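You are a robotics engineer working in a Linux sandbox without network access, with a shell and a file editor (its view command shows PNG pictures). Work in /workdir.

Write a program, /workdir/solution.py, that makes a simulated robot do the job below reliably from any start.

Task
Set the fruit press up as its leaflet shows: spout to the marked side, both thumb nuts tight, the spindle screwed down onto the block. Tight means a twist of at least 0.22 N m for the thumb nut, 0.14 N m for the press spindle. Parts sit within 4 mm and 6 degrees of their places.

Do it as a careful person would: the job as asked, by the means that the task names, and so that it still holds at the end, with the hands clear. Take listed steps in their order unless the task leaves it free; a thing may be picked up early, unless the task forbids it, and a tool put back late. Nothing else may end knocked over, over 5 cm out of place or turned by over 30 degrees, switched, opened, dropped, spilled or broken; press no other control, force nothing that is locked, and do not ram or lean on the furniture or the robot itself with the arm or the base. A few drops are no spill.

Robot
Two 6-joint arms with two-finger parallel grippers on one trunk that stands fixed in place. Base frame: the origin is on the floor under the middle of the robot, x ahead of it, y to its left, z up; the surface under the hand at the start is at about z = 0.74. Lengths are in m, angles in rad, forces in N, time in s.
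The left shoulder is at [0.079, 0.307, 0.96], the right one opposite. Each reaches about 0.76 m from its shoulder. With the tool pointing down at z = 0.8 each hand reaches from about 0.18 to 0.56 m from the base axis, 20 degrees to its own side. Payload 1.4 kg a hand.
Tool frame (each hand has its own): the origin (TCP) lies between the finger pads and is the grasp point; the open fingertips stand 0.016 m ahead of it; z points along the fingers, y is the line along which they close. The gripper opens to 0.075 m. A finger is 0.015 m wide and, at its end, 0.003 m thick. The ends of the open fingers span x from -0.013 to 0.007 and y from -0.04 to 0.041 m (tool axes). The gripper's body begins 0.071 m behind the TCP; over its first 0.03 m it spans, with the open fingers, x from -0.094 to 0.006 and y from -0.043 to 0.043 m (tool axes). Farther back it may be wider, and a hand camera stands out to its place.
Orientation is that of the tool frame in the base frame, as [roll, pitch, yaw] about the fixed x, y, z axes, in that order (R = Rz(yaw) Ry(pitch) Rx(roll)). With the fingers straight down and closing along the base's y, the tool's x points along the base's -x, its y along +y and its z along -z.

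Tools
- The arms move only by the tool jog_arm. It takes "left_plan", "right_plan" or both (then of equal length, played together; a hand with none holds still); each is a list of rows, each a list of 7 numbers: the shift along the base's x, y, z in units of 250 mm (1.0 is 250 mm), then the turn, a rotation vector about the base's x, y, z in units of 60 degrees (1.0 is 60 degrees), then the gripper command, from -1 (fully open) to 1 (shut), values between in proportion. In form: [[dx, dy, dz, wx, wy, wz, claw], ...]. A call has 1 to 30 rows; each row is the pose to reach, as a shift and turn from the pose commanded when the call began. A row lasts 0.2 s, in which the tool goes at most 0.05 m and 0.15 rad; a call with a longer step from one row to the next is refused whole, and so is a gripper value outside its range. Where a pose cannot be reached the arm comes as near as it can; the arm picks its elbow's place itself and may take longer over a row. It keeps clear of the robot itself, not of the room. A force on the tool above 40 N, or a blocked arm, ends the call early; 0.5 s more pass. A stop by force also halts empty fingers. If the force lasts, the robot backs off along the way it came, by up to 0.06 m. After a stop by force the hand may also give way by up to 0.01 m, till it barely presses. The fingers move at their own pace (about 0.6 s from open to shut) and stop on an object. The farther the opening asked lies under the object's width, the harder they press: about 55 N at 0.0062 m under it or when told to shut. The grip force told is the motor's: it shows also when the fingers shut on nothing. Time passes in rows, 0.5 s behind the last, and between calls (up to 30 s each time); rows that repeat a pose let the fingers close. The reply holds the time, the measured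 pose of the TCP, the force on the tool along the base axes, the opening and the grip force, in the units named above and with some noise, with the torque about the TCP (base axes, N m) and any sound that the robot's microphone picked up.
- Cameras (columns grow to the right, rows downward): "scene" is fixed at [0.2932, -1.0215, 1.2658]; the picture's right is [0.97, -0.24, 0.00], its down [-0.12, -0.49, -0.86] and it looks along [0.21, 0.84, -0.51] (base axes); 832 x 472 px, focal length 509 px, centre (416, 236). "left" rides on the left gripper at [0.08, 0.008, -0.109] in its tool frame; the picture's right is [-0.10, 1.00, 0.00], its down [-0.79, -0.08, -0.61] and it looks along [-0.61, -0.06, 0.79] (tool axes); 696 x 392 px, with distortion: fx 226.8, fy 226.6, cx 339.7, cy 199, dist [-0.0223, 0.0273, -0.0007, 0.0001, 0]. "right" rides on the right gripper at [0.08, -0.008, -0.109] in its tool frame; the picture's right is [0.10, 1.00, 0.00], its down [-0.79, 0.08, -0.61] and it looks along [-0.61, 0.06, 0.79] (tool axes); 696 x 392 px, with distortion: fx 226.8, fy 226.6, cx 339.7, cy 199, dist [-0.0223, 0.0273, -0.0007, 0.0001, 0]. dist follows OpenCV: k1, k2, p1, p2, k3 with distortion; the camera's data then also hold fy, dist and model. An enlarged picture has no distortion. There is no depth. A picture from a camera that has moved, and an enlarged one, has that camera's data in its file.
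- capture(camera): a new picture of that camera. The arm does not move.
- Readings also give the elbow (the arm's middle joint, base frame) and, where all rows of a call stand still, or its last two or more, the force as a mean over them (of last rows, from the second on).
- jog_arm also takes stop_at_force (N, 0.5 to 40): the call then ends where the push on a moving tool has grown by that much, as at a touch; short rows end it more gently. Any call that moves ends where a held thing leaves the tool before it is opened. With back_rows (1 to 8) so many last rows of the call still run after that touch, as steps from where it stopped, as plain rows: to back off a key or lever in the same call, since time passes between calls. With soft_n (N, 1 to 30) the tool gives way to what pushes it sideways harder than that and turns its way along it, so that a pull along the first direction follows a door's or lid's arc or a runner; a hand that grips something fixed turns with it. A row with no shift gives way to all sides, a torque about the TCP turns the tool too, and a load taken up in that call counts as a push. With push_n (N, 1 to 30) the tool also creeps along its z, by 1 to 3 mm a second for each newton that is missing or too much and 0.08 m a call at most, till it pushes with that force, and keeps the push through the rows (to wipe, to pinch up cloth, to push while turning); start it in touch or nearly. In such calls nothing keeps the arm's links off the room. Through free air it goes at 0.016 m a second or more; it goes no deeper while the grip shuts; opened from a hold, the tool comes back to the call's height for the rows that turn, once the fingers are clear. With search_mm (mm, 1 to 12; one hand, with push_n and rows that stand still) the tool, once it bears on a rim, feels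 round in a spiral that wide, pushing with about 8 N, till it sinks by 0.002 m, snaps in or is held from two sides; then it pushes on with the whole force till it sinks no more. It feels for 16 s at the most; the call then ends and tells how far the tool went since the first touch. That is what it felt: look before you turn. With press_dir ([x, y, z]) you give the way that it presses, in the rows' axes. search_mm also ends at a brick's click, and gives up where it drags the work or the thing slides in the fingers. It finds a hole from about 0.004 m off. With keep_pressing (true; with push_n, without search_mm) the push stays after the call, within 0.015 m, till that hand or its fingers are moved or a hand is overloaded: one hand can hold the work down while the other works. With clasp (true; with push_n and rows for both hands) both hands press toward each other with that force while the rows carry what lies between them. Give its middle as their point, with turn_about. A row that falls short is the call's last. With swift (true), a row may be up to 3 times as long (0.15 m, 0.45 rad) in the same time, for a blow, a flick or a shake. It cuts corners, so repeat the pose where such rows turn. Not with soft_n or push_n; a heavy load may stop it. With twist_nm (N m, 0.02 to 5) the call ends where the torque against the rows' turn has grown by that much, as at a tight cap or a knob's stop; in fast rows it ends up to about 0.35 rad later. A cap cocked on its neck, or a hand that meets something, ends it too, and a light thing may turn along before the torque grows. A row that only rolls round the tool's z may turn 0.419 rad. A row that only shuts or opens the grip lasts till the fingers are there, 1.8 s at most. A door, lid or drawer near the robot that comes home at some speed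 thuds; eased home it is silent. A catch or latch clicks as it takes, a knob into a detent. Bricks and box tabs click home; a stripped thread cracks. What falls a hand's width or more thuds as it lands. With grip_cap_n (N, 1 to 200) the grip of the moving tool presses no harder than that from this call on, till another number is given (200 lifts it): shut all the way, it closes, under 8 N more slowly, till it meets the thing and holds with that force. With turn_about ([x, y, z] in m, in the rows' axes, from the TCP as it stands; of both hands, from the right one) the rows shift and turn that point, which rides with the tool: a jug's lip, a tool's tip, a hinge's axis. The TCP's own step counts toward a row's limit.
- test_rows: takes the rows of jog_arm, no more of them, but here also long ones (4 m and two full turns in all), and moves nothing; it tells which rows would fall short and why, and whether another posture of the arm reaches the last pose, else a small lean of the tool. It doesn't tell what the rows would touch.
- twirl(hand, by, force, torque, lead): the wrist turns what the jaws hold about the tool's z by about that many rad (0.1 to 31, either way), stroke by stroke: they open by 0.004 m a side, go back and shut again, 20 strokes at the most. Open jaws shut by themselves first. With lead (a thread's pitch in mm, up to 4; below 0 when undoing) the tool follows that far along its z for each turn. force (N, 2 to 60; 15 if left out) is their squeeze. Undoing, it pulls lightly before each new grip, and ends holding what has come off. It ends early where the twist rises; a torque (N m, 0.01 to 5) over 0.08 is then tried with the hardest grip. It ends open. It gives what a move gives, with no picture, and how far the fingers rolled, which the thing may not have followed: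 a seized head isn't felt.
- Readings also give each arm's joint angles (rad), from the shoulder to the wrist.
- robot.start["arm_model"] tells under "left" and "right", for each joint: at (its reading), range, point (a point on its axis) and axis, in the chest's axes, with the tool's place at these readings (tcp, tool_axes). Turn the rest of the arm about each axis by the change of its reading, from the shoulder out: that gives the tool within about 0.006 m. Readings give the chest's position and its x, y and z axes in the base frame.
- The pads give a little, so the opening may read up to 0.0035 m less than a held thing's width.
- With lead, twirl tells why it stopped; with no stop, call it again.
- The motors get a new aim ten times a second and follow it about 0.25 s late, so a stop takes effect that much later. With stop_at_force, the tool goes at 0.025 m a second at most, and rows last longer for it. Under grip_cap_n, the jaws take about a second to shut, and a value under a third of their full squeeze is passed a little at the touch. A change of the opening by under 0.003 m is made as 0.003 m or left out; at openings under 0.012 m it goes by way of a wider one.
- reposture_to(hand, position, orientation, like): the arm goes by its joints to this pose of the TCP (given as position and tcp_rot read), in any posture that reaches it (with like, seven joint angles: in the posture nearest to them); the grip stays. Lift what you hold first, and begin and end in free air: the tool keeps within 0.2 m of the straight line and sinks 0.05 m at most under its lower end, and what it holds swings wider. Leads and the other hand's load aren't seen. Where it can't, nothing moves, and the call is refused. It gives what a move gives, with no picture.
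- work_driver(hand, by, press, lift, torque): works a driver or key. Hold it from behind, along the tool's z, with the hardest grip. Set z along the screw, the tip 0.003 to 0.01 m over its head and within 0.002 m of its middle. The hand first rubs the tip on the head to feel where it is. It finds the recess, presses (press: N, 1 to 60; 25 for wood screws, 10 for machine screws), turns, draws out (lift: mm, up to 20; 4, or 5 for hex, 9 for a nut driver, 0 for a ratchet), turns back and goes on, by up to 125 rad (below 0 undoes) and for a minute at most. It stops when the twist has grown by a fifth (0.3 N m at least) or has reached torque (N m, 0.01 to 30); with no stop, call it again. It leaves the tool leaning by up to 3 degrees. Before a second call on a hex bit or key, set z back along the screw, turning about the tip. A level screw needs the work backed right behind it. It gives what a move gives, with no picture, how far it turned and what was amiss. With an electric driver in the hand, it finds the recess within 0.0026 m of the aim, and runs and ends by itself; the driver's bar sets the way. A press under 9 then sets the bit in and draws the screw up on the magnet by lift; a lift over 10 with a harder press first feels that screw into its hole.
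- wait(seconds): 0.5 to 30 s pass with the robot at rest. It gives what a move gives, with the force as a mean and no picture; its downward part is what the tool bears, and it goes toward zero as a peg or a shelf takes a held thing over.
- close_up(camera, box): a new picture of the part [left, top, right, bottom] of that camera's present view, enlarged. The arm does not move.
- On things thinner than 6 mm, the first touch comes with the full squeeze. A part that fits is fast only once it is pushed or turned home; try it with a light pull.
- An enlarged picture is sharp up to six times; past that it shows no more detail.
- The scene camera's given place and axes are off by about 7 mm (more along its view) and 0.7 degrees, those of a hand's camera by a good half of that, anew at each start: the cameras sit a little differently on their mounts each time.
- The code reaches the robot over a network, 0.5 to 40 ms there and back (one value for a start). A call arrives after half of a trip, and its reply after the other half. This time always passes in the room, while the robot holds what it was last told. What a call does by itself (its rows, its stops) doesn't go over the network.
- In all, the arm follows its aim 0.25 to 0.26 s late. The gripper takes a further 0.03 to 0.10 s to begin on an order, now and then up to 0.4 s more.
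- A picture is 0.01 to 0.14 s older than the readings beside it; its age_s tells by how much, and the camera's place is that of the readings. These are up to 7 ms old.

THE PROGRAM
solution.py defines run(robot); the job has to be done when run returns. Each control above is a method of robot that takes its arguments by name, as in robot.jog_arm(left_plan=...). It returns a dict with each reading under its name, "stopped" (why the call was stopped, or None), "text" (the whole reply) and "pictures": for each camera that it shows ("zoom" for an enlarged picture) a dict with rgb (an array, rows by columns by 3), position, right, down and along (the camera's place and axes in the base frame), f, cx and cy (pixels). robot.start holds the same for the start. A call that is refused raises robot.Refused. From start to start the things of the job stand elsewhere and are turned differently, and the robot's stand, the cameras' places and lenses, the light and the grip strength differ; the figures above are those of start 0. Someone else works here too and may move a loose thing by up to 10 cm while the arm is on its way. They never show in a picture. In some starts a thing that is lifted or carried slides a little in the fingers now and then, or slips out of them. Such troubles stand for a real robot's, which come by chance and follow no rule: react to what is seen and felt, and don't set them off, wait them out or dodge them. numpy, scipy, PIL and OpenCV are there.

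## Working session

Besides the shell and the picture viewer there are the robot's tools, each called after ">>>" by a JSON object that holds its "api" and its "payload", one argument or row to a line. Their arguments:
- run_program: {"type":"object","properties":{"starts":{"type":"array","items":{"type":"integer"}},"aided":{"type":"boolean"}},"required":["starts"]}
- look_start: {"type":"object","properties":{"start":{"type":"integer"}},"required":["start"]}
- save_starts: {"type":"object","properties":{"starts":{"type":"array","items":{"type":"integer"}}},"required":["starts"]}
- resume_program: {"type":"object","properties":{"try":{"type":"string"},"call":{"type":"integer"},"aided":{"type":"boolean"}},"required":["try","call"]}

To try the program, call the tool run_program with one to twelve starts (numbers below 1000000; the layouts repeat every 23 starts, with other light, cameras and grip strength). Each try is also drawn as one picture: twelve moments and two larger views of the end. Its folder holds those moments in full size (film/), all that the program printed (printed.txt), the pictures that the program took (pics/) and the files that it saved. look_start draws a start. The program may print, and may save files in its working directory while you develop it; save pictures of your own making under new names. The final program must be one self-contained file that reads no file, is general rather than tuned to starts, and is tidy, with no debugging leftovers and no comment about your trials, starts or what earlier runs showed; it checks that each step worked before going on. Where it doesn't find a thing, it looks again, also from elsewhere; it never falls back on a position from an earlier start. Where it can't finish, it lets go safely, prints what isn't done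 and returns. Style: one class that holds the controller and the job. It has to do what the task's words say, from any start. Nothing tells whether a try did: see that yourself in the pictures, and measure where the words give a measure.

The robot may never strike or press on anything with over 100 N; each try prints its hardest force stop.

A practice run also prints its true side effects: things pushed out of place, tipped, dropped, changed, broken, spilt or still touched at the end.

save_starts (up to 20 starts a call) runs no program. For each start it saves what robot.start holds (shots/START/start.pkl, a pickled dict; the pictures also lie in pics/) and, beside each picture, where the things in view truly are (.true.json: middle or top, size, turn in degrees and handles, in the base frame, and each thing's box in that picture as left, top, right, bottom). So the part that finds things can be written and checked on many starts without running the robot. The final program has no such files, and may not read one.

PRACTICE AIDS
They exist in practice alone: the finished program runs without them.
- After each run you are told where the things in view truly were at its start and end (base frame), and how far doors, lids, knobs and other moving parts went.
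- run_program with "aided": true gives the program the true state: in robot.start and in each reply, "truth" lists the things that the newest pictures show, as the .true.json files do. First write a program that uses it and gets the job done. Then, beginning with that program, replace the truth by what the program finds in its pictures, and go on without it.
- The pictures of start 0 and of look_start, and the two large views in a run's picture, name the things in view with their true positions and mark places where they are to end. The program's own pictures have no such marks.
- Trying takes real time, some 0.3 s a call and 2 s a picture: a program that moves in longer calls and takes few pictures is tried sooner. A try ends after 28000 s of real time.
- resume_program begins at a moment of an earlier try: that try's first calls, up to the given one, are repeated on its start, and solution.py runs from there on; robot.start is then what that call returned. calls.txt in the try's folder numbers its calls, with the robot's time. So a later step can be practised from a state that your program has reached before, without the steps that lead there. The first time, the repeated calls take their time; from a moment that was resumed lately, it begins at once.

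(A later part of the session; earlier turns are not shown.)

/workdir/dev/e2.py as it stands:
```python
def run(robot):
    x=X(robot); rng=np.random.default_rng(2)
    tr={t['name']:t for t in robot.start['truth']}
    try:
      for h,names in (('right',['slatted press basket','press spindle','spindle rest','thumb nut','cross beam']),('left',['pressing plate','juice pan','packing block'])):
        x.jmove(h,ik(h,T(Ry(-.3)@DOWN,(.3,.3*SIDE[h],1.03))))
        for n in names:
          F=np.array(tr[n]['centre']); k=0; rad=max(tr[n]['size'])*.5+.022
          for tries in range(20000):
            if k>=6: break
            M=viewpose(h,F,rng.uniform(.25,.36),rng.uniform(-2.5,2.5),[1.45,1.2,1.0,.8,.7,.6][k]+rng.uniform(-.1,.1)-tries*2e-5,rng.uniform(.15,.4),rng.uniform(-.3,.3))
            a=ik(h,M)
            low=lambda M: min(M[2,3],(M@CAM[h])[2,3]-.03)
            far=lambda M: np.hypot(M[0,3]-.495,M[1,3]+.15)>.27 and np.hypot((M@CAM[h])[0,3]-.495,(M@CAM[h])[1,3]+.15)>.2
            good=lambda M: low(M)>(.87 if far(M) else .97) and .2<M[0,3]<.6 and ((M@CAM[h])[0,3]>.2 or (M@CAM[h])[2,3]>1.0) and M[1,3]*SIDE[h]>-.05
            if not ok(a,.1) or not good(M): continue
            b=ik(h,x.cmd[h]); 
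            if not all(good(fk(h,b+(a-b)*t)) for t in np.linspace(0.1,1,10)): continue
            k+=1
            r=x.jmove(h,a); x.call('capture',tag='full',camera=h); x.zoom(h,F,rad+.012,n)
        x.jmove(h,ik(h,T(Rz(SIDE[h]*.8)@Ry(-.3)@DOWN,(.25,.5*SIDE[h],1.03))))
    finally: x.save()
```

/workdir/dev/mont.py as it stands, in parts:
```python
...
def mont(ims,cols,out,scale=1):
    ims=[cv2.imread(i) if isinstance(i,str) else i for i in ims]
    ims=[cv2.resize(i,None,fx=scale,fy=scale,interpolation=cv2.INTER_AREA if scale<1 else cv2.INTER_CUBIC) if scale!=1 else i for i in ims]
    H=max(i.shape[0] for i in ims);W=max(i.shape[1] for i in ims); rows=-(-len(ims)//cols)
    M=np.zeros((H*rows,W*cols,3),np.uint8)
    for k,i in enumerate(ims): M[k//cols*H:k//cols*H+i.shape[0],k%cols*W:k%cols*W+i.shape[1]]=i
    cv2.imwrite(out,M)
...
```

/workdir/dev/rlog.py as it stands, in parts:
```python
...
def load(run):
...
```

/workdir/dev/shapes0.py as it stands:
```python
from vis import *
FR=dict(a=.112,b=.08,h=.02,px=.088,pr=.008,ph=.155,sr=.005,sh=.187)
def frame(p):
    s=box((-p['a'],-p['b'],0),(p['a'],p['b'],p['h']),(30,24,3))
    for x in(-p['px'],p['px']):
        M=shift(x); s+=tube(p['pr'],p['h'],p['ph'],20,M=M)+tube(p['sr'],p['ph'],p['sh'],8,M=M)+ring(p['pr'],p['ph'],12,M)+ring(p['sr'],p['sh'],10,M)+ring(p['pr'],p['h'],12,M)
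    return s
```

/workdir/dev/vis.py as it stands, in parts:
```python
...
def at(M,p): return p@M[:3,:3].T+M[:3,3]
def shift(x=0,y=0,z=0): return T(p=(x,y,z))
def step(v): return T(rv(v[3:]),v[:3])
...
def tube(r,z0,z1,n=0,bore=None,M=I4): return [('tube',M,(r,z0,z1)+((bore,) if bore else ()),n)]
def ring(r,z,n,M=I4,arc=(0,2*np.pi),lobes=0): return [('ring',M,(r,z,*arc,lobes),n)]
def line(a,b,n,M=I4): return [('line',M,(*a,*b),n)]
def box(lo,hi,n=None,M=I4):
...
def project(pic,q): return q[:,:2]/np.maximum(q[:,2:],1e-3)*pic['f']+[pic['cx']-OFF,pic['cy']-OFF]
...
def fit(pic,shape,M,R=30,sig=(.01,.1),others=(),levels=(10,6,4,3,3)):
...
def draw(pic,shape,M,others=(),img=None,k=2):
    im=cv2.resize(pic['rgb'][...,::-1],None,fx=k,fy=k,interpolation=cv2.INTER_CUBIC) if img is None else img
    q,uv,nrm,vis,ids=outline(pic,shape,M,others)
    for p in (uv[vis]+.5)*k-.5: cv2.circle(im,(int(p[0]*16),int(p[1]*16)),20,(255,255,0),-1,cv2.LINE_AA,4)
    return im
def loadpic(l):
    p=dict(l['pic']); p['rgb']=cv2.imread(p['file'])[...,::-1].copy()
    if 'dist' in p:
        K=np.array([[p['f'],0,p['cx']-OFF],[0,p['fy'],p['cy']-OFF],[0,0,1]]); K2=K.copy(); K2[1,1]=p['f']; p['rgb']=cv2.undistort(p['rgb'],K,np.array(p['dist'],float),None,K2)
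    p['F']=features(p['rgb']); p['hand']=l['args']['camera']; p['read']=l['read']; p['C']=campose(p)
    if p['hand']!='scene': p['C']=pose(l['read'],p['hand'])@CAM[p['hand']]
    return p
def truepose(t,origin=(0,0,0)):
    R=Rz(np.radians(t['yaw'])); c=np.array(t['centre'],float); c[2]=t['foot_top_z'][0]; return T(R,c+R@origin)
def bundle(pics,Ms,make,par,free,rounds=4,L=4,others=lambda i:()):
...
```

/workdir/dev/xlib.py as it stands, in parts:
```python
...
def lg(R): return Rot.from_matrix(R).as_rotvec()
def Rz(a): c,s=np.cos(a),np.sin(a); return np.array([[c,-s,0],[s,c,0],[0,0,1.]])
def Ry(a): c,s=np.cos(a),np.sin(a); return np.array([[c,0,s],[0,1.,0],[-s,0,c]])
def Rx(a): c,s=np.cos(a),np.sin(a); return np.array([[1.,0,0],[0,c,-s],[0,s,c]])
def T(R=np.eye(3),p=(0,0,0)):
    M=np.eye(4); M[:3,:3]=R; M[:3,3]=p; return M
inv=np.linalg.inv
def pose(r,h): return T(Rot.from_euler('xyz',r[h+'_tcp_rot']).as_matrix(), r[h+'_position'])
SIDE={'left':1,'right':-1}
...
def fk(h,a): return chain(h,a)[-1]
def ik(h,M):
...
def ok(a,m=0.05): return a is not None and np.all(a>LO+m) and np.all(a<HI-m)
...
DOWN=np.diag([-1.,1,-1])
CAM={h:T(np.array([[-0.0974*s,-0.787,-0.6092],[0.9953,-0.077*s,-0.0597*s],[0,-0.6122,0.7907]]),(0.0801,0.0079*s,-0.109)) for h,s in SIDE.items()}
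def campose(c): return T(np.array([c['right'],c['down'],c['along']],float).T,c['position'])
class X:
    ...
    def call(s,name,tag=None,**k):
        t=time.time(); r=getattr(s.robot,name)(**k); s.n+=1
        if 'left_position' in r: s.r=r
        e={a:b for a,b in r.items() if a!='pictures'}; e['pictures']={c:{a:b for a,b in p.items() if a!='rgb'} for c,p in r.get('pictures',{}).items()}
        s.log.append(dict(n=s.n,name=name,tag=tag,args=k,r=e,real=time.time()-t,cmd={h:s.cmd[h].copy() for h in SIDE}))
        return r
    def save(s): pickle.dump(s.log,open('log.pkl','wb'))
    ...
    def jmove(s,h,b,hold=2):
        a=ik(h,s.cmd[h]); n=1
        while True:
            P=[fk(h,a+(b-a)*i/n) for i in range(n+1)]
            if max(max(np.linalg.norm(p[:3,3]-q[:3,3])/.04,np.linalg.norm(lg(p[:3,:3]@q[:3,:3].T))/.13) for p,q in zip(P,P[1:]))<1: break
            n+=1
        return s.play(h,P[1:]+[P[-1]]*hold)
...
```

View /tmp/m.png

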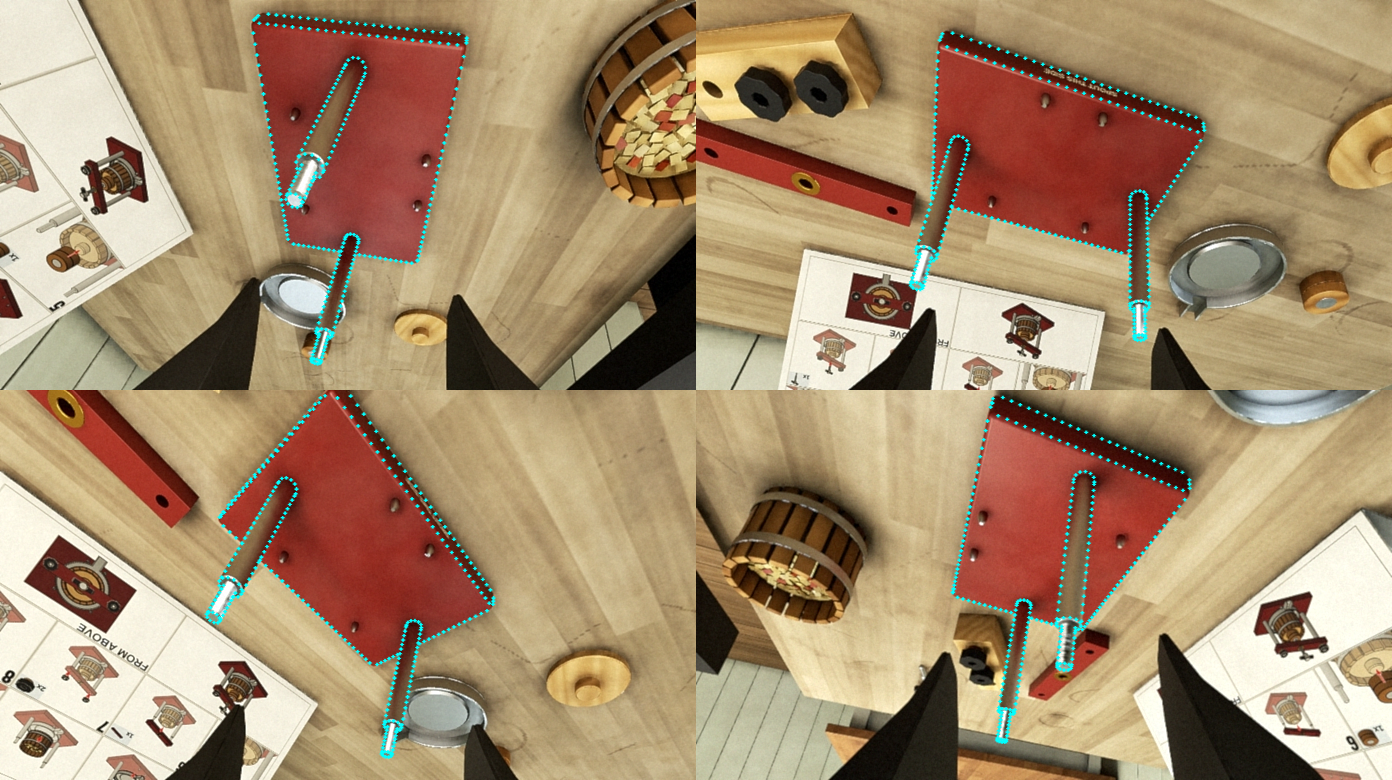

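```bash
cd /workdir/dev; cat >> shapes0.py <<'E'
PAR={}
PAR['basket']=dict(ro=.0505,ri=.0435,h=.085,fz=.065,fr=.0435,hr=.052,z1=.011,z2=.02,z3=.06,z4=.069,rb=.0505)
def basket(p):
    s=tube(p['ro'],0,p['h'],0,p['ri'])+tube(p['ri'],0,p['fz'])+ring(p['ro'],p['h'],72)+ring(p['ri'],p['h'],72)+ring(p['fr'],p['fz'],40)+ring(p['rb'],0,50)
    for a,b in(('z1','z2'),('z3','z4')): s+=tube(p['hr'],p[a],p[b],3,p['ro'])+ring(p['hr'],p[a],50)+ring(p['hr'],p[b],50)
    return s
PAR['pan']=dict(ro=.066,ri=.063,h=.022,fz=.003,d0=.041,d1=.038,dz=.008,w=.0135,wi=.011,L=.098,sz=.022,s0=.008)
def pan(p):
    arc=(-np.pi/2+.22,1.5*np.pi-.22)
    s=tube(p['ro'],0,p['h'],4,p['ri'])+tube(p['ro'],0,p['fz'])+ring(p['ro'],p['h'],70,arc=arc)+ring(p['ri'],p['h'],70,arc=arc)+ring(p['ro'],0,60,arc=arc)+ring(p['ri'],p['fz'],40,arc=arc)+ring(p['d0'],p['fz'],40)+ring(p['d1'],p['dz'],50)+tube(p['d1'],0,p['dz'])
    for k in(-1,1):
        for w in('w','wi'): s+=line((k*p[w],-.068,p['sz']),(k*p[w],-p['L']+.001,p['sz']),10)
        s+=line((k*p['w'],-.068,p['s0']),(k*p['w'],-p['L']+.001,p['s0']),8)+line((k*p['w'],-p['L'],p['s0']),(k*p['w'],-p['L'],p['sz']),5)+box((min(k*p['w'],k*p['wi']),-p['L'],p['s0']),(max(k*p['w'],k*p['wi']),-.065,p['sz']))
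    return s+box((-p['w'],-p['L'],p['s0']),(p['w'],-.065,p['s0']+.002))
PAR['plate']=dict(r=.042,h=.012,c=.0013,kr=.012,kh=.028)
def plate(p): return tube(p['r'],0,p['h']-p['c'],3)+tube(p['r']-p['c'],0,p['h'])+ring(p['r'],p['h']-p['c'],70)+ring(p['r']-p['c'],p['h'],70)+ring(p['r'],0,60)+tube(p['kr'],p['h'],p['kh']-p['c'],5)+ring(p['kr'],p['h'],20)+ring(p['kr'],p['kh']-p['c'],20)+ring(p['kr']-p['c'],p['kh'],20)
PAR['block']=dict(r=.024,h=.031,c=.001,pr=.011,ph=.032,g=.016)
def block(p): return tube(p['r'],0,p['h']-p['c'],12)+ring(p['r'],p['h']-p['c'],50)+ring(p['r']-p['c'],p['h'],50)+ring(p['r'],0,50)+ring(p['pr'],p['ph'],40)+ring(p['r'],p['g'],30)
PAR['beam']=dict(a=.108,b=.018,h=.02,px=.088,hr=.006,fr=.013,fz=.022,br=.007)
def beam(p): return box((-p['a'],-p['b'],0),(p['a'],p['b'],p['h']),(40,10,5))+ring(p['hr'],p['h'],20,shift(p['px']))+ring(p['hr'],p['h'],20,shift(-p['px']))+ring(p['fr'],p['fz'],30)+ring(p['br'],p['fz'],20)
PAR['nut']=dict(r=.016,lob=.0006,h=.022,z0=.008,cr=.01,hr=.0055)
def nut(p): return tube(p['r']*.96,p['z0'],p['h'])+tube(p['cr'],0,p['z0'],3)+ring(p['r'],p['h'],72,lobes=p['lob']*100)+ring(p['r'],p['z0'],72,lobes=p['lob']*100)+ring(p['cr'],0,30)+ring(p['hr'],p['h'],24)
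PAR['rest']=dict(a=.075,b=.025,h=.042,hx=.045,hr=.0065)
def rest(p): return box((-p['a'],-p['b'],0),(p['a'],p['b'],p['h']),(40,14,12))+ring(p['hr'],p['h'],20,shift(p['hx']))
PAR['spindle']=dict(pr=.0045,pl=.028,tr=.006,z0=.076,hr=.0105,z1=.096,bz=.086,br=.006,bl=.029)
def spindle(p):
    B=T(Ry(np.pi/2),(0,0,p['bz']))
    return tube(p['pr'],0,p['pl'],12)+ring(p['pr'],0,12)+tube(p['tr'],p['pl'],p['z0'],20)+ring(p['tr'],p['pl'],12)+tube(p['hr'],p['z0'],p['z1'],8)+ring(p['hr'],p['z0'],24)+ring(p['hr'],p['z1'],24)+tube(p['br'],-p['bl'],p['bl'],30,M=B)+ring(p['br'],p['bl'],16,B)+ring(p['br'],-p['bl'],16,B)
E
cat > /tmp/a.py <<'E'
import sys; sys.path.insert(0,'/workdir/dev')
from shapes0 import *; from rlog import load; from mont import mont
par,Ms=pickle.load(open('/tmp/fr.pkl','rb'))
log=load('003'); pics=[loadpic(l) for l in log if l['tag']=='frame']
W=T(Rz(-np.pi/2),(.495,-.15,.74))
# simple arm model
from scipy.optimize import least_squares
def model(h,Tn,x): return fk(h,ik(h,Tn)+x[:6])@CAM[h]@step(x[6:12])
X={}
for h in SIDE:
    D=[(pose(p['read'],h),W@inv(M)) for p,M in zip(pics,Ms) if p['hand']==h]
    def res(x):
        o=[x[:6]/.03,x[6:9]/.004,x[9:12]/.007]
        for Tn,Ct in D: E=model(h,Tn,x); o+=[(E-Ct)[:3,3]/.0015,lg(E[:3,:3]@Ct[:3,:3].T)/.004]
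        return np.concatenate(o)
    r=least_squares(res,np.zeros(12)); X[h]=r.x; print(h,np.degrees(r.x[:6]),r.x[6:9]*1000,np.degrees(r.x[9:]),r.fun[12:].reshape(-1,6).std(0)*np.repeat([1.5,.23],3))
log=load('004'); tr={}
for t in log[0]['r'].get('truth') or log[3]['r']['truth']: tr[t['name']]=t
for l in log:
    for t in l['r'].get('truth',[]): tr[t['name']]=t
out={};ims=[]
for name,key,fn,fixed in [('slatted press basket','basket',basket,['h']),('juice pan','pan',pan,['ro']),('pressing plate','plate',plate,['r']),('packing block','block',block,['r']),('thumb nut','nut',nut,['h']),('spindle rest','rest',rest,['a']),('press spindle','spindle',spindle,['z1'])]:
    P=[loadpic(l) for l in log if l['tag']==name]; t=tr[name]; Wo=truepose(t,(0,.016,0) if key=='pan' else (0,0,0))
    if key=='spindle': R=Rz(np.radians(t['yaw']))@Rx(np.radians(85)); Wo=T(R,t['centre']-R@[0,0,.048])
    p=dict(PAR[key]); MM=[fit(q,fn(p),inv(model(q['hand'],pose(q['read'],q['hand']),X[q['hand']]))@Wo,30,sig=(.01,.02))[0] for q in P]
    for L in (8,6,4,4): 
        import io,contextlib
        with contextlib.redirect_stdout(io.StringIO()): bundle(P,MM,fn,p,[k for k in p if k not in fixed],L=L)
    print(key,{k:round(float(v)*1000,1) for k,v in p.items()})
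    for q,M in zip(P,MM):
        E=inv(Wo)@model(q['hand'],pose(q['read'],q['hand']),X[q['hand']])@M; print('    ',np.round(E[:3,3]*1000,1),np.round(np.degrees(lg(E[:3,:3])),1),end='')
    print()
    ims+=[draw(P[i],fn(p),MM[i],k=1)[::-1,::-1][:,140:556] for i in (1,4)]
mont(ims[:12],4,'/tmp/m.png'); mont(ims[12:],2,'/tmp/m2.png'); pickle.dump(X,open('/tmp/X.pkl','wb'))
E
time python3 /tmp/a.py
```

```text
left [ 0.1006  0.3309  0.6476  0.8769 -1.141   0.0869] [ 0.604  -0.0744 -5.3445] [-0.0199  0.1066  0.0688] [0.8804 1.3855 2.6425 0.226  0.142  0.1449]
right [-0.4295  0.2926  0.2743  0.5475 -0.3013  0.5675] [ 0.7687 -5.7366 -0.3574] [ 0.2261 -0.0006  0.0219] [0.9136 0.8961 1.0119 0.149  0.1703 0.147 ]
basket {'ro': 50.2, 'ri': 43.6, 'h': 85.0, 'fz': 62.6, 'fr': 42.3, 'hr': 50.8, 'z1': 9.5, 'z2': 20.6, 'z3': 57.4, 'z4': 68.1, 'rb': 48.4}
     [0.4 3.9 3.4] [ 0.5 -0.3 -0.2]     [-2.7  5.2  1.5] [ 0.1 -0.  -0.3]     [-4.5  0.6  1.4] [ 0.1 -0.1  0.5]     [-4.8  3.9  1. ] [0.1 0.1 0. ]     [-5.2  3.6  0.2] [ 0.6 -0.1  0.7]     [-4.9  4.9 -0.3] [ 0.7 -0.1  1. ]
pan {'ro': 66.0, 'ri': 66.0, 'h': 19.9, 'fz': 0.2, 'd0': 41.7, 'd1': 42.0, 'dz': 6.4, 'w': 11.6, 'wi': 11.7, 'L': 99.1, 'sz': 17.3, 's0': 2.1}
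     [ 3.4  6.1 -2.3] [-2.  -6.6 -0.5]     [ 4.7  4.5 -3.3] [ 0.1 -0.9  0.4]     [ 1.8 -0.1 -7.5] [-0.7  0.2  0.2]     [ 5.2  3.6 -2.9] [ 1.6 -2.2 -0.1]     [ 3.6 -2.5 -7.2] [ 0.3 -0.2 -0.3]     [ 5.9  2.2 -6.3] [-0.3 -1.4  0.6]
plate {'r': 42.0, 'h': 9.5, 'c': -0.0, 'kr': 12.6, 'kh': 24.9}
     [0.3 5.1 0.4] [-0.5  3.6 -0.1]     [ 1.7  8.1 -2.6] [ 0.9 -0.3  1.1]     [ 1.6  6.2 -2.1] [ 0.3 -0.2 -0.2]     [ 1.1  6.5 -2.4] [ 0.1 -0.1 -0.1]     [ 1.7  5.5 -0.7] [-0.2 -0.3  0. ]     [ 2.8  7.1 -3.7] [ 0.3 -0.1 -0.4]
block {'r': 24.0, 'h': 30.8, 'c': -0.0, 'pr': 11.0, 'ph': 31.9, 'g': 16.4}
     [ 9.4 -6.2 -6.2] [ 1.6 -1.9  0.1]     [ 5.9 -4.  -4.8] [-0.5 -0.1 -0.7]     [ 5.4 -6.5 -5. ] [-0.9  0.3  0.7]     [ 3.8 -7.4 -7. ] [-0.9  0.4  0.6]     [ 3.7 -5.6 -3.2] [-0.9  0.3  0.9]     [ 3.2 -7.2 -6.6] [-0.8  0.5  0.7]
nut {'r': 17.5, 'lob': 0.4, 'h': 22.0, 'z0': 8.7, 'cr': 10.5, 'hr': 5.7}
     [ -0.1  -3.5 -14. ] [-0.1  0.5  0.2]     [  5.3  -4.8 -14.5] [0.8 1.3 0.3]     [  4.7  -5.3 -12. ] [0.6 1.4 0.3]     [ -2.4   1.3 -12.1] [-0.1  0.1 -0.2]     [  0.4   3.6 -10.4] [ 0.2 -0.5  0.2]     [ 0.   2.7 -8.6] [-0.  -0.6 -0.4]
rest {'a': 75.0, 'b': 25.0, 'h': 39.2, 'hx': 49.7, 'hr': 6.6}
     [-3.2 -5.5  1.6] [-0.1  0.4  0.1]     [ 1.9 -5.8  1.5] [-0.9 -0.8 -0. ]     [ 1.1 -5.5  0.1] [-1.  -0.9 -0.2]     [ 1.9 -5.1  0.2] [ 0.4 -0.3 -0.1]     [ 1.9 -5.3  0.5] [ 0.9 -0.3 -0.2]     [ 1.9 -5.5  0.3] [1.3 1.1 1.7]
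spindle {'pr': 4.7, 'pl': 29.0, 'tr': 5.6, 'z0': 75.0, 'hr': 11.1, 'z1': 96.0, 'bz': 87.1, 'br': 6.8, 'bl': 28.8}
     [-7.1 -8.9 -1.1] [-1.8 -0.5  2.5]     [-5.3  0.7  1.8] [ 3.7 -1.5 -3.7]     [-3.5 -9.  -0.5] [-0.1 -0.3 -2.7]     [ -1.5 -16.5  10.6] [-4.3 -1.6 -1.9]     [ -6.3 -12.7   6.7] [-3.8 -0.6 -1. ]     [ -0.2 -12.7   7.8] [-4.  -3.  -3.1]
real	0m8.728s
user	0m8.779s
sys	0m0.256s
```

View /tmp/m.png

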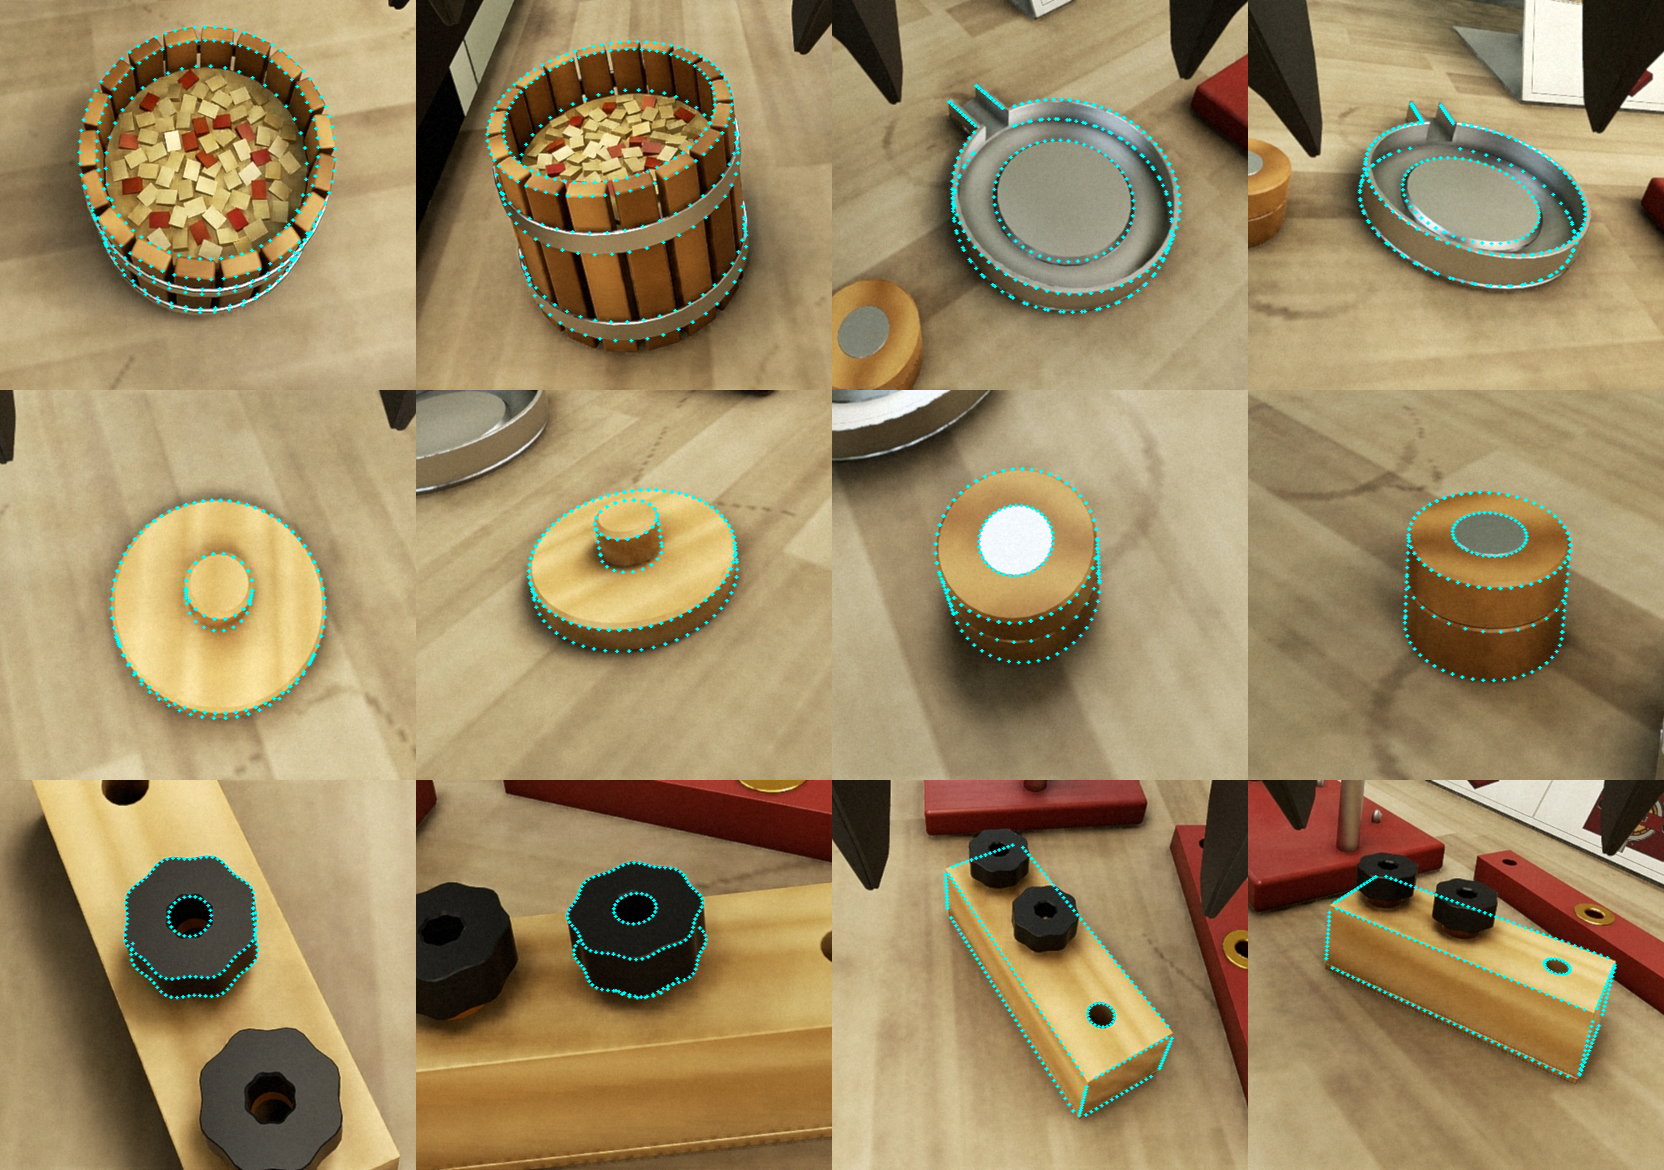

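```bash
cd /workdir/dev; cat > e3.py <<'E'
def run(robot):
    x=X(robot); h='right'; sc=robot.start['pictures']['scene']
    def szoom(pt,rad,tag):
        q=inv(campose(sc))@[*pt,1]; u=sc['cx']+sc['f']*q[0]/q[2]; v=sc['cy']+sc['f']*q[1]/q[2]; w=sc['f']*rad/q[2]
        return x.call('close_up',tag=tag,camera='scene',box=[int(max(0,u-w*1.76)),int(max(0,v-w)),int(min(832,u+w*1.76)),int(min(472,v+w))])
    try:
        x.jmove(h,ik(h,T(Rz(-.5)@Ry(-.2)@DOWN,(.33,-.55,.95))))
        szoom((.495,-.15,.83),.13,'sframe'); szoom((.598,-.392,.75),.09,'sbeam')
        r=x.call('close_up',tag='all',camera=h,box=[0,0,696,392]); print(r['text'],r['pictures']['zoom']['f'],r['pictures']['zoom']['cx'],r['pictures']['zoom']['cy'])
        for claw in (-1,1):
          x.claw[h]=claw
          for yaw,tilt,side in ([(0,0,.5),(0,0,0),(-.8,0,0),(-1.57,0,0),(-2.3,0,0),(1,0,0),(0,.8,0),(-1.5,1.,0),(-1.57,.5,0),(0,1.3,.5),(1.0,.5,0)] if claw<0 else [(0,0,.5),(-1.57,0,0),(-1.57,.5,0),(1,0,0)]):
            M=T(Rx(side)@Rz(yaw)@Ry(-tilt)@DOWN,(.40,-.55,.88)); a=ik(h,M)
            if not ok(a): print('skip',yaw,tilt,side,a); continue
            x.jmove(h,a,4); szoom((M@[0,0,-.09,1])[:3],.15,'open' if claw<0 else 'shut')
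          x.call('close_up',tag='fingers',camera=h,box=[240,130,440,242])
        for c in (.6,.2,-.2,-.6,-1):
            x.claw[h]=c; r=x.line(h,x.cmd[h],hold=4); print(c,r['right_grip_width']); x.call('close_up',tag='fingers',camera=h,box=[240,130,440,242])
    finally: x.save()
E
cat xlib.py e3.py > ../solution.py
```

```text
(no output)
```

>>> {"api": "run_program", "payload": {
  "starts": [0]
}}

```text
start 0: the program ran to its end; ended at 60 s after 42 calls; force stops 0; side effects: none; picture: runs/005_start0/film.png
truly, at the start (base frame, m): juice pan middle [0.585, 0.087, 0.751], turned 95.0 degrees; slatted press basket middle [0.268, -0.245, 0.782], turned 64.0 degrees; pressing plate middle [0.386, 0.117, 0.754], turned 71.0 degrees; packing block middle [0.557, 0.216, 0.756], turned -173.0 degrees; cross beam middle [0.598, -0.392, 0.751], turned 86.0 degrees; thumb nut middle [0.458, -0.339, 0.793], turned -67.0 degrees; thumb nut middle [0.478, -0.385, 0.793], turned -67.0 degrees; press spindle middle [0.401, -0.564, 0.748], turned 15.0 degrees; spindle rest middle [0.48, -0.39, 0.761], turned -67.0 degrees; press frame middle [0.495, -0.15, 0.833], turned -90.0 degrees; clay seedling pot middle [0.05, 0.705, 0.964], turned 0.0 degrees
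truly, at the end (base frame, m): juice pan middle [0.585, 0.087, 0.751], turned 95.0 degrees; slatted press basket middle [0.268, -0.245, 0.782], turned 64.0 degrees; pressing plate middle [0.386, 0.117, 0.754], turned 71.0 degrees; packing block middle [0.557, 0.216, 0.756], turned -173.0 degrees; cross beam middle [0.598, -0.392, 0.751], turned 86.0 degrees; thumb nut middle [0.458, -0.339, 0.793], turned -67.0 degrees; thumb nut middle [0.478, -0.385, 0.793], turned -67.0 degrees; press spindle middle [0.401, -0.564, 0.748], turned 15.0 degrees; spindle rest middle [0.48, -0.39, 0.761], turned -67.0 degrees; press frame middle [0.495, -0.15, 0.833], turned -90.0 degrees
0.99 times; it has an f, cx and cy of its own 224.8 343.3 197.2
skip 0 0 0.5 None
skip 0 0 0.5 None
0.6 0.015
0.2 0.03
-0.2 0.045
-0.6 0.06
-1 0.075
```

```bash
cd /workdir/dev; cat > /tmp/a.py <<'E'
import sys; sys.path.insert(0,'/workdir/dev')
from shapes0 import *; from rlog import load; from mont import mont
par,Ms=pickle.load(open('/tmp/fr.pkl','rb')); X=pickle.load(open('/tmp/X.pkl','rb'))
log=load('005'); W=T(Rz(-np.pi/2),(.495,-.15,.74))
p=[loadpic(l) for l in log if l['tag']=='sframe'][0]
M,s=fit(p,frame(par),inv(p['C'])@W,40,sig=(.01,.015)); C=W@inv(M); print(s,inv(p['C'])@C)
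P=[loadpic(l) for l in log if l['tag'] in('open','shut')]
ims=[]
for q in P:
    Tt=fk('right',ik('right',pose(q['read'],'right'))+X['right'][:6]); q['M']=inv(C)@Tt
    im=q['rgb'][...,::-1].copy(); im=(255*(im/255.)**.6).astype(np.uint8)
    for ax,col in zip(np.eye(3),((0,0,255),(0,255,0),(255,0,0))):
        for k in range(-20 if ax[2] else -10,3 if ax[2] else 11):
            uv=project(q,at(q['M'],ax[None]*k*.01))[0]; cv2.circle(im,tuple(uv.astype(int)),3 if k%5==0 else 1,col,-1)
    ims.append(im[:,150:690])
print(len(ims)); mont([ims[i] for i in (0,2,3,5,6,8,10,11,12)],3,'/tmp/m.png')
pickle.dump([{k:v for k,v in q.items() if k!='F'} for q in P],open('/tmp/grip.pkl','wb'))
E
python3 /tmp/a.py
```

```text
0.32573026468607813 [[ 1.      0.0054 -0.0066  0.0027]
 [-0.0055  1.     -0.0052 -0.0042]
 [ 0.0066  0.0052  1.      0.0088]
 [ 0.      0.      0.      1.    ]]
13
```

View /tmp/m.png

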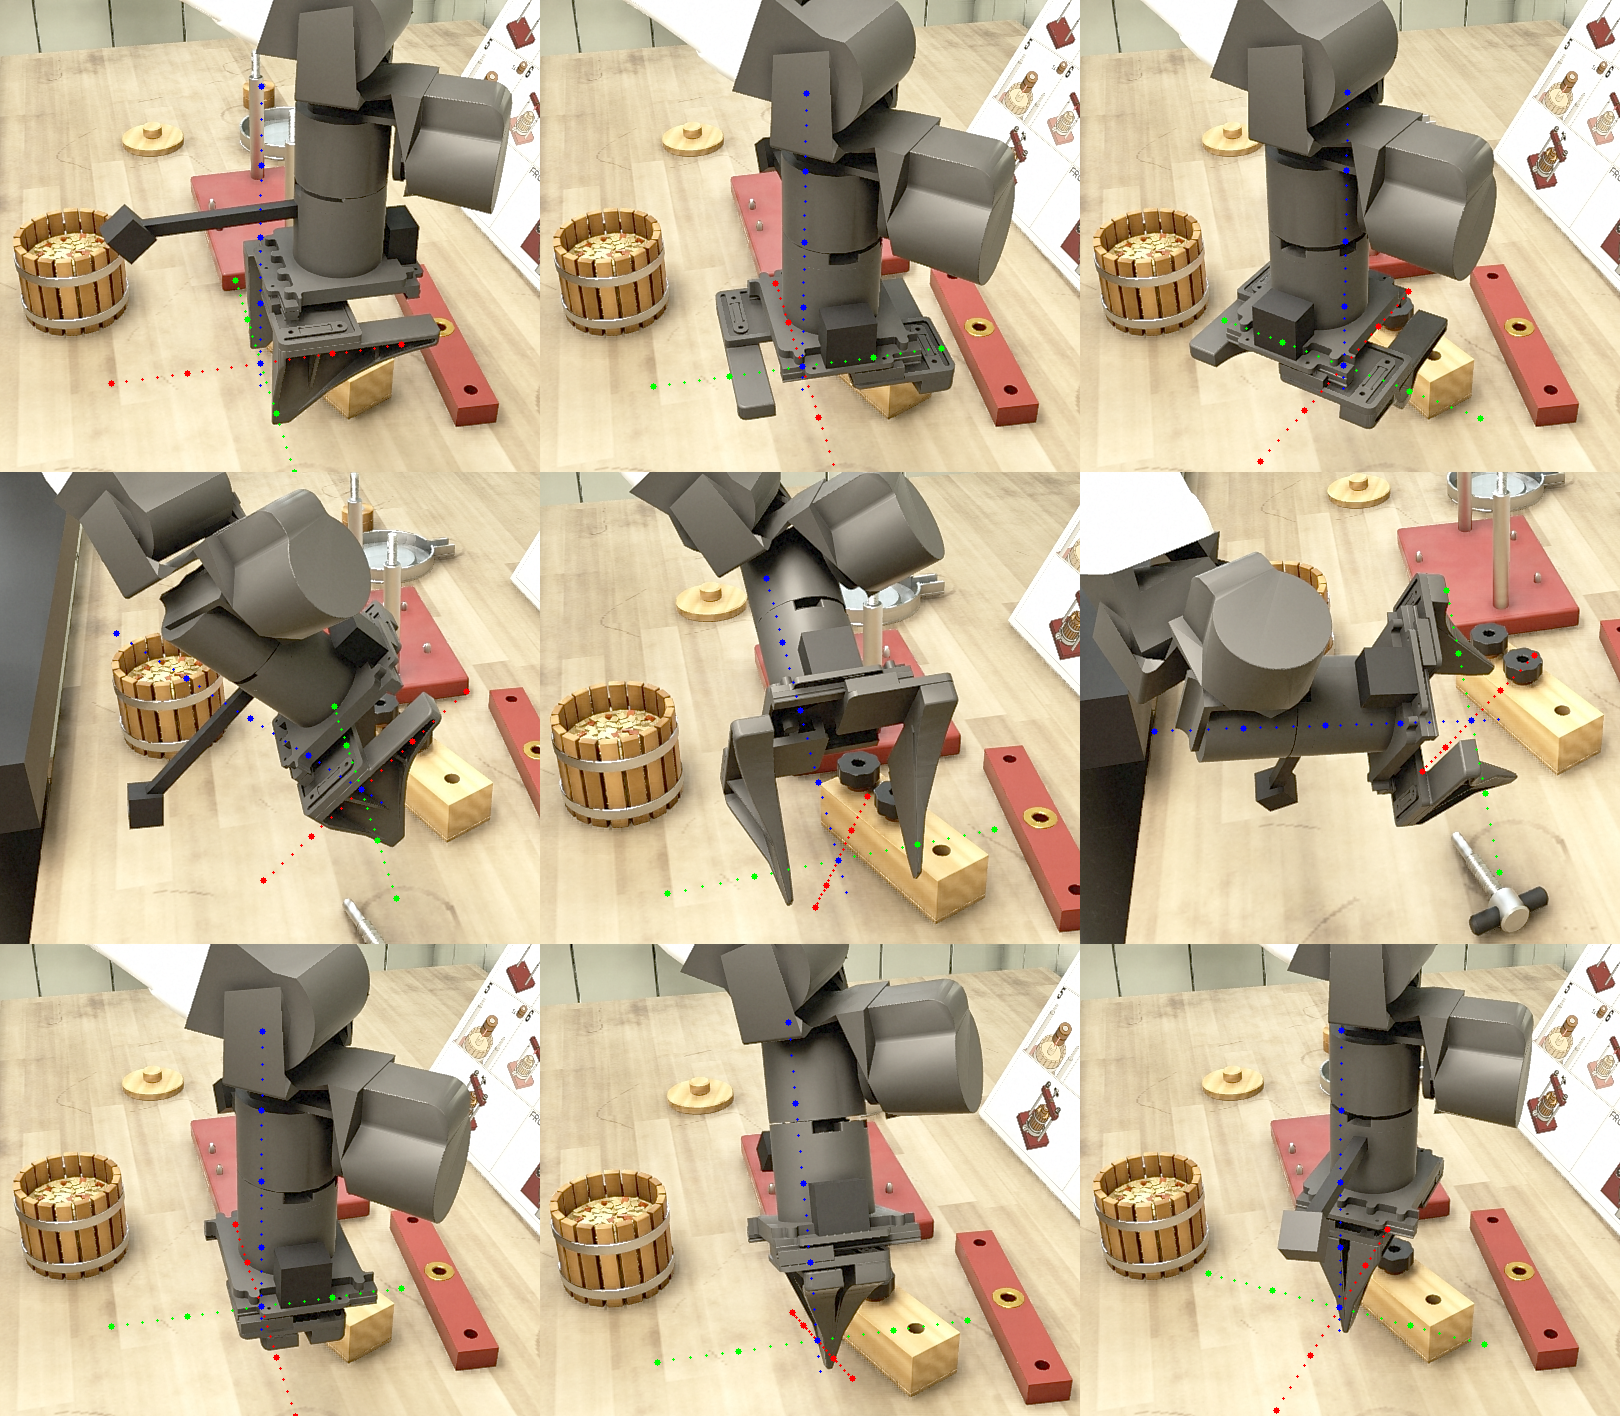

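```bash
cd /workdir/dev; cat > /tmp/a.py <<'E'
import sys; sys.path.insert(0,'/workdir/dev')
from shapes0 import *; from mont import mont
P=pickle.load(open('/tmp/grip.pkl','rb'))
xs=np.arange(-.11,.12,.002); ys=np.arange(-.08,.08,.002); zs=np.arange(-.2,.03,.002)
G=np.stack(np.meshgrid(xs,ys,zs,indexing='ij'),-1).reshape(-1,3)
ims=[]
for sel in (P[:10],P[10:]):
    miss=np.zeros(len(G),int)
    for q in sel:
        x=q['rgb'].astype(int); m=((x.max(2)<125)&(x[...,0]-x[...,2]<28)).astype(np.uint8); m=cv2.morphologyEx(m,cv2.MORPH_CLOSE,np.ones((3,3))); m=cv2.dilate(m,np.ones((3,3)))
        uv=np.round(project(q,at(q['M'],G))).astype(int); ins=(uv[:,0]>=0)&(uv[:,0]<832)&(uv[:,1]>=0)&(uv[:,1]<472)
        miss[ins]+=1-m[uv[ins,1],uv[ins,0]]
    V=(miss==0).reshape(len(xs),len(ys),len(zs))
    for k in range(len(zs)-1,0,-4):
        if V[:,:,k].any() and zs[k]>-.15:
            i,j=np.nonzero(V[:,:,k]); b=xs[i]<.03; pos=b&(ys[j]>0); neg=b&(ys[j]<0)
            f=lambda s:(np.round(np.array([xs[i[s]].min(),xs[i[s]].max(),ys[j[s]].min(),ys[j[s]].max()])*1000) if s.any() else '')
            print(round(zs[k]*1000),f(pos),f(neg),f(xs[i]>.065))
    ims+=[cv2.resize(cv2.cvtColor((255*np.sqrt(v/v.max())).astype(np.uint8),8),None,fx=3,fy=3,interpolation=0) for v in (V.sum(1).T,V.sum(0).T)]
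mont(ims,4,'/tmp/m.png')
E
python3 /tmp/a.py
```

```text
4 [-18.  -6.  42.  44.]  
-4 [-32.  -4.  38.  50.] [-22. -16. -38. -38.] 
-12 [-34.   0.  36.  54.] [-30. -12. -40. -38.] 
-20 [-50.   2.  32.  54.] [-38.  -4. -44. -34.] 
-28 [-58.   2.  24.  62.] [-48.   0. -46. -32.] 
-36 [-70.   2.  18.  64.] [-74.   2. -50. -32.] 
-44 [-84.   0.  12.  64.] [-84.   2. -54. -28.] 
-52 [-92.   2.   0.  64.] [-86.   2. -56.  -2.] 
-60 [-98.   2.   0.  62.] [-84.   6. -56.  -2.] 
-68 [-98.   8.   0.  52.] [-88.   6. -56.  -2.] 
-76 [-100.    2.    0.   44.] [-96.   2. -40.  -2.] 
-84 [-100.   -4.    0.   36.] [-102.   -4.  -30.   -2.] 
-92 [-106.   22.    0.   40.] [-102.  -10.  -26.   -2.] 
-100 [-100.   28.    0.   32.] [-100.  -16.  -26.   -2.] [88. 88.  4.  4.]
-108 [-96.  28.   0.  28.] [-96. -20. -24.  -2.] [ 78.  94. -14.   6.]
-116 [-80.  28.   0.  28.] [-72.  28. -24.  -2.] [ 70.  96. -16.   4.]
-124 [-78.  24.   0.  30.] [-90.  26. -22.  -4.] [ 68.  88. -12.   0.]
-132 [-110.  -22.    0.   30.] [-78.   2. -22.  -2.] 
-140 [-110.  -22.    0.   46.] [-68. -20. -22.  -2.] 
-148 [-110.  -12.    0.   46.] [-70. -22. -22.  -2.] 
28 [-110.  -76.    0.   62.] [-110.  -64.  -44.   -2.] [ 84. 118.  18.  38.]
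20 [-110. -100.    0.   18.] [-110.  -88.  -24.   -2.] [ 90. 118.  16.  42.]
12 [-26.  -8.   0.   6.]  [ 98. 118.  14.  48.]
4 [-38.  -6.   0.   8.] [-36. -32.  -2.  -2.] [106. 118.  12.  44.]
-4 [-46.   4.   0.  12.] [-46.  -8.  -4.  -2.] [114. 118.  10.  24.]
-12 [-54.   6.   0.  16.] [-110.   10.  -14.   -2.] 
-20 [-62.  10.   0.  22.] [-62.  16. -10.  -2.] 
-28 [-72.  10.   0.  48.] [-72.  24. -14.  -2.] 
-36 [-80.  20.   0.  44.] [-80.  28. -18.  -2.] 
-44 [-88.  24.   0.  42.] [-88.  28. -22.  -2.] 
-52 [-98.  28.   0.  44.] [-96.  28. -26.  -2.] 
-60 [-106.   28.    0.   44.] [-106.   28.  -30.   -2.] [66. 70. 74. 78.]
-68 [-110.   28.    0.   42.] [-110.   28.  -36.   -2.] [66. 80. 66. 72.]
-76 [-110.   28.    0.   44.] [-110.   28.  -38.   -2.] [66. 88. 60. 64.]
-84 [-110.   28.    0.   42.] [-110.   28.  -40.   -2.] [ 74. 106.  54.  68.]
-92 [-110.   28.    0.   30.] [-110.   28.  -28.   -2.] [ 66. 118.  -4.  70.]
-100 [-110.   28.    0.   30.] [-110.   28.  -26.   -2.] [ 74. 118.  -2.  70.]
-108 [-110.   28.    0.   30.] [-110.   28.  -32.   -2.] [ 78. 118. -14.  70.]
-116 [-110.   28.    0.   30.] [-110.   28.  -38.   -2.] [ 66. 118. -16.  70.]
-124 [-110.   28.    0.   30.] [-110.   28.  -40.   -2.] [ 66. 118. -18.  64.]
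-132 [-110.   28.    0.   30.] [-110.   28.  -38.   -2.] [ 66. 118. -14.  72.]
-140 [-110.   16.    0.   46.] [-110.   28.  -32.   -2.] [ 66. 118.  -6.  64.]
-148 [-110.   18.    0.   52.] [-110.   28.  -32.   -2.] [ 92. 112.  32.  78.]
```

View /tmp/m.png

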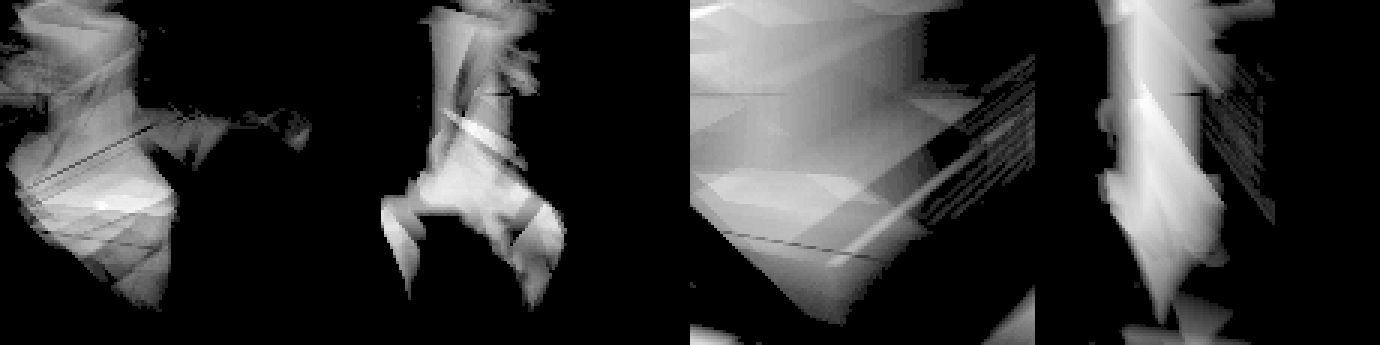

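```bash
cd /workdir/dev; cat > /tmp/a.py <<'E'
import sys; sys.path.insert(0,'/workdir/dev')
from shapes0 import *; from rlog import load; from mont import mont
log=load('005'); P=[loadpic(l) for l in log if l['tag']=='fingers']
g=lambda im:(255*(im/255.)**.5).astype(np.uint8)
ims=[g(P[i]['rgb'][...,::-1]) for i in (0,1,3)]
print([(p['f'],p['cx'],p['cy']) for p in P[:1]])
# side view rectified on the plane of the near finger
X=pickle.load(open('/tmp/X.pkl','rb')); import json
p=json.load(open('/workdir/runs/002_start0/pics/005_zoom.json')); im=cv2.imread('/workdir/runs/002_start0/pics/005_zoom.png')
d=pickle.load(open('/workdir/shots/0/start.pkl','rb')); Tt=fk('right',ik('right',pose(d,'right'))+X['right'][:6])
M=inv(campose(p))@Tt; xs=.02-np.arange(696)*.00025; zs=-.075+np.arange(392)*.00025
XX,ZZ=np.meshgrid(xs,zs); uv=project(p,at(M,np.c_[XX.ravel(),0*XX.ravel()-.045,ZZ.ravel()])).reshape(392,696,2).astype(np.float32)
r=g(cv2.remap(im,uv,None,1))
for k in range(0,696,40): r[:,k]=(0,0,255) if k==80 else (0,200,0)
for k in range(20,392,40): r[k]=(0,0,255) if k==300 else (0,200,0)
mont(ims+[r],2,'/tmp/m.png')
E
python3 /tmp/a.py
```

```text
[(784.9, 346.9, 239.8)]
```

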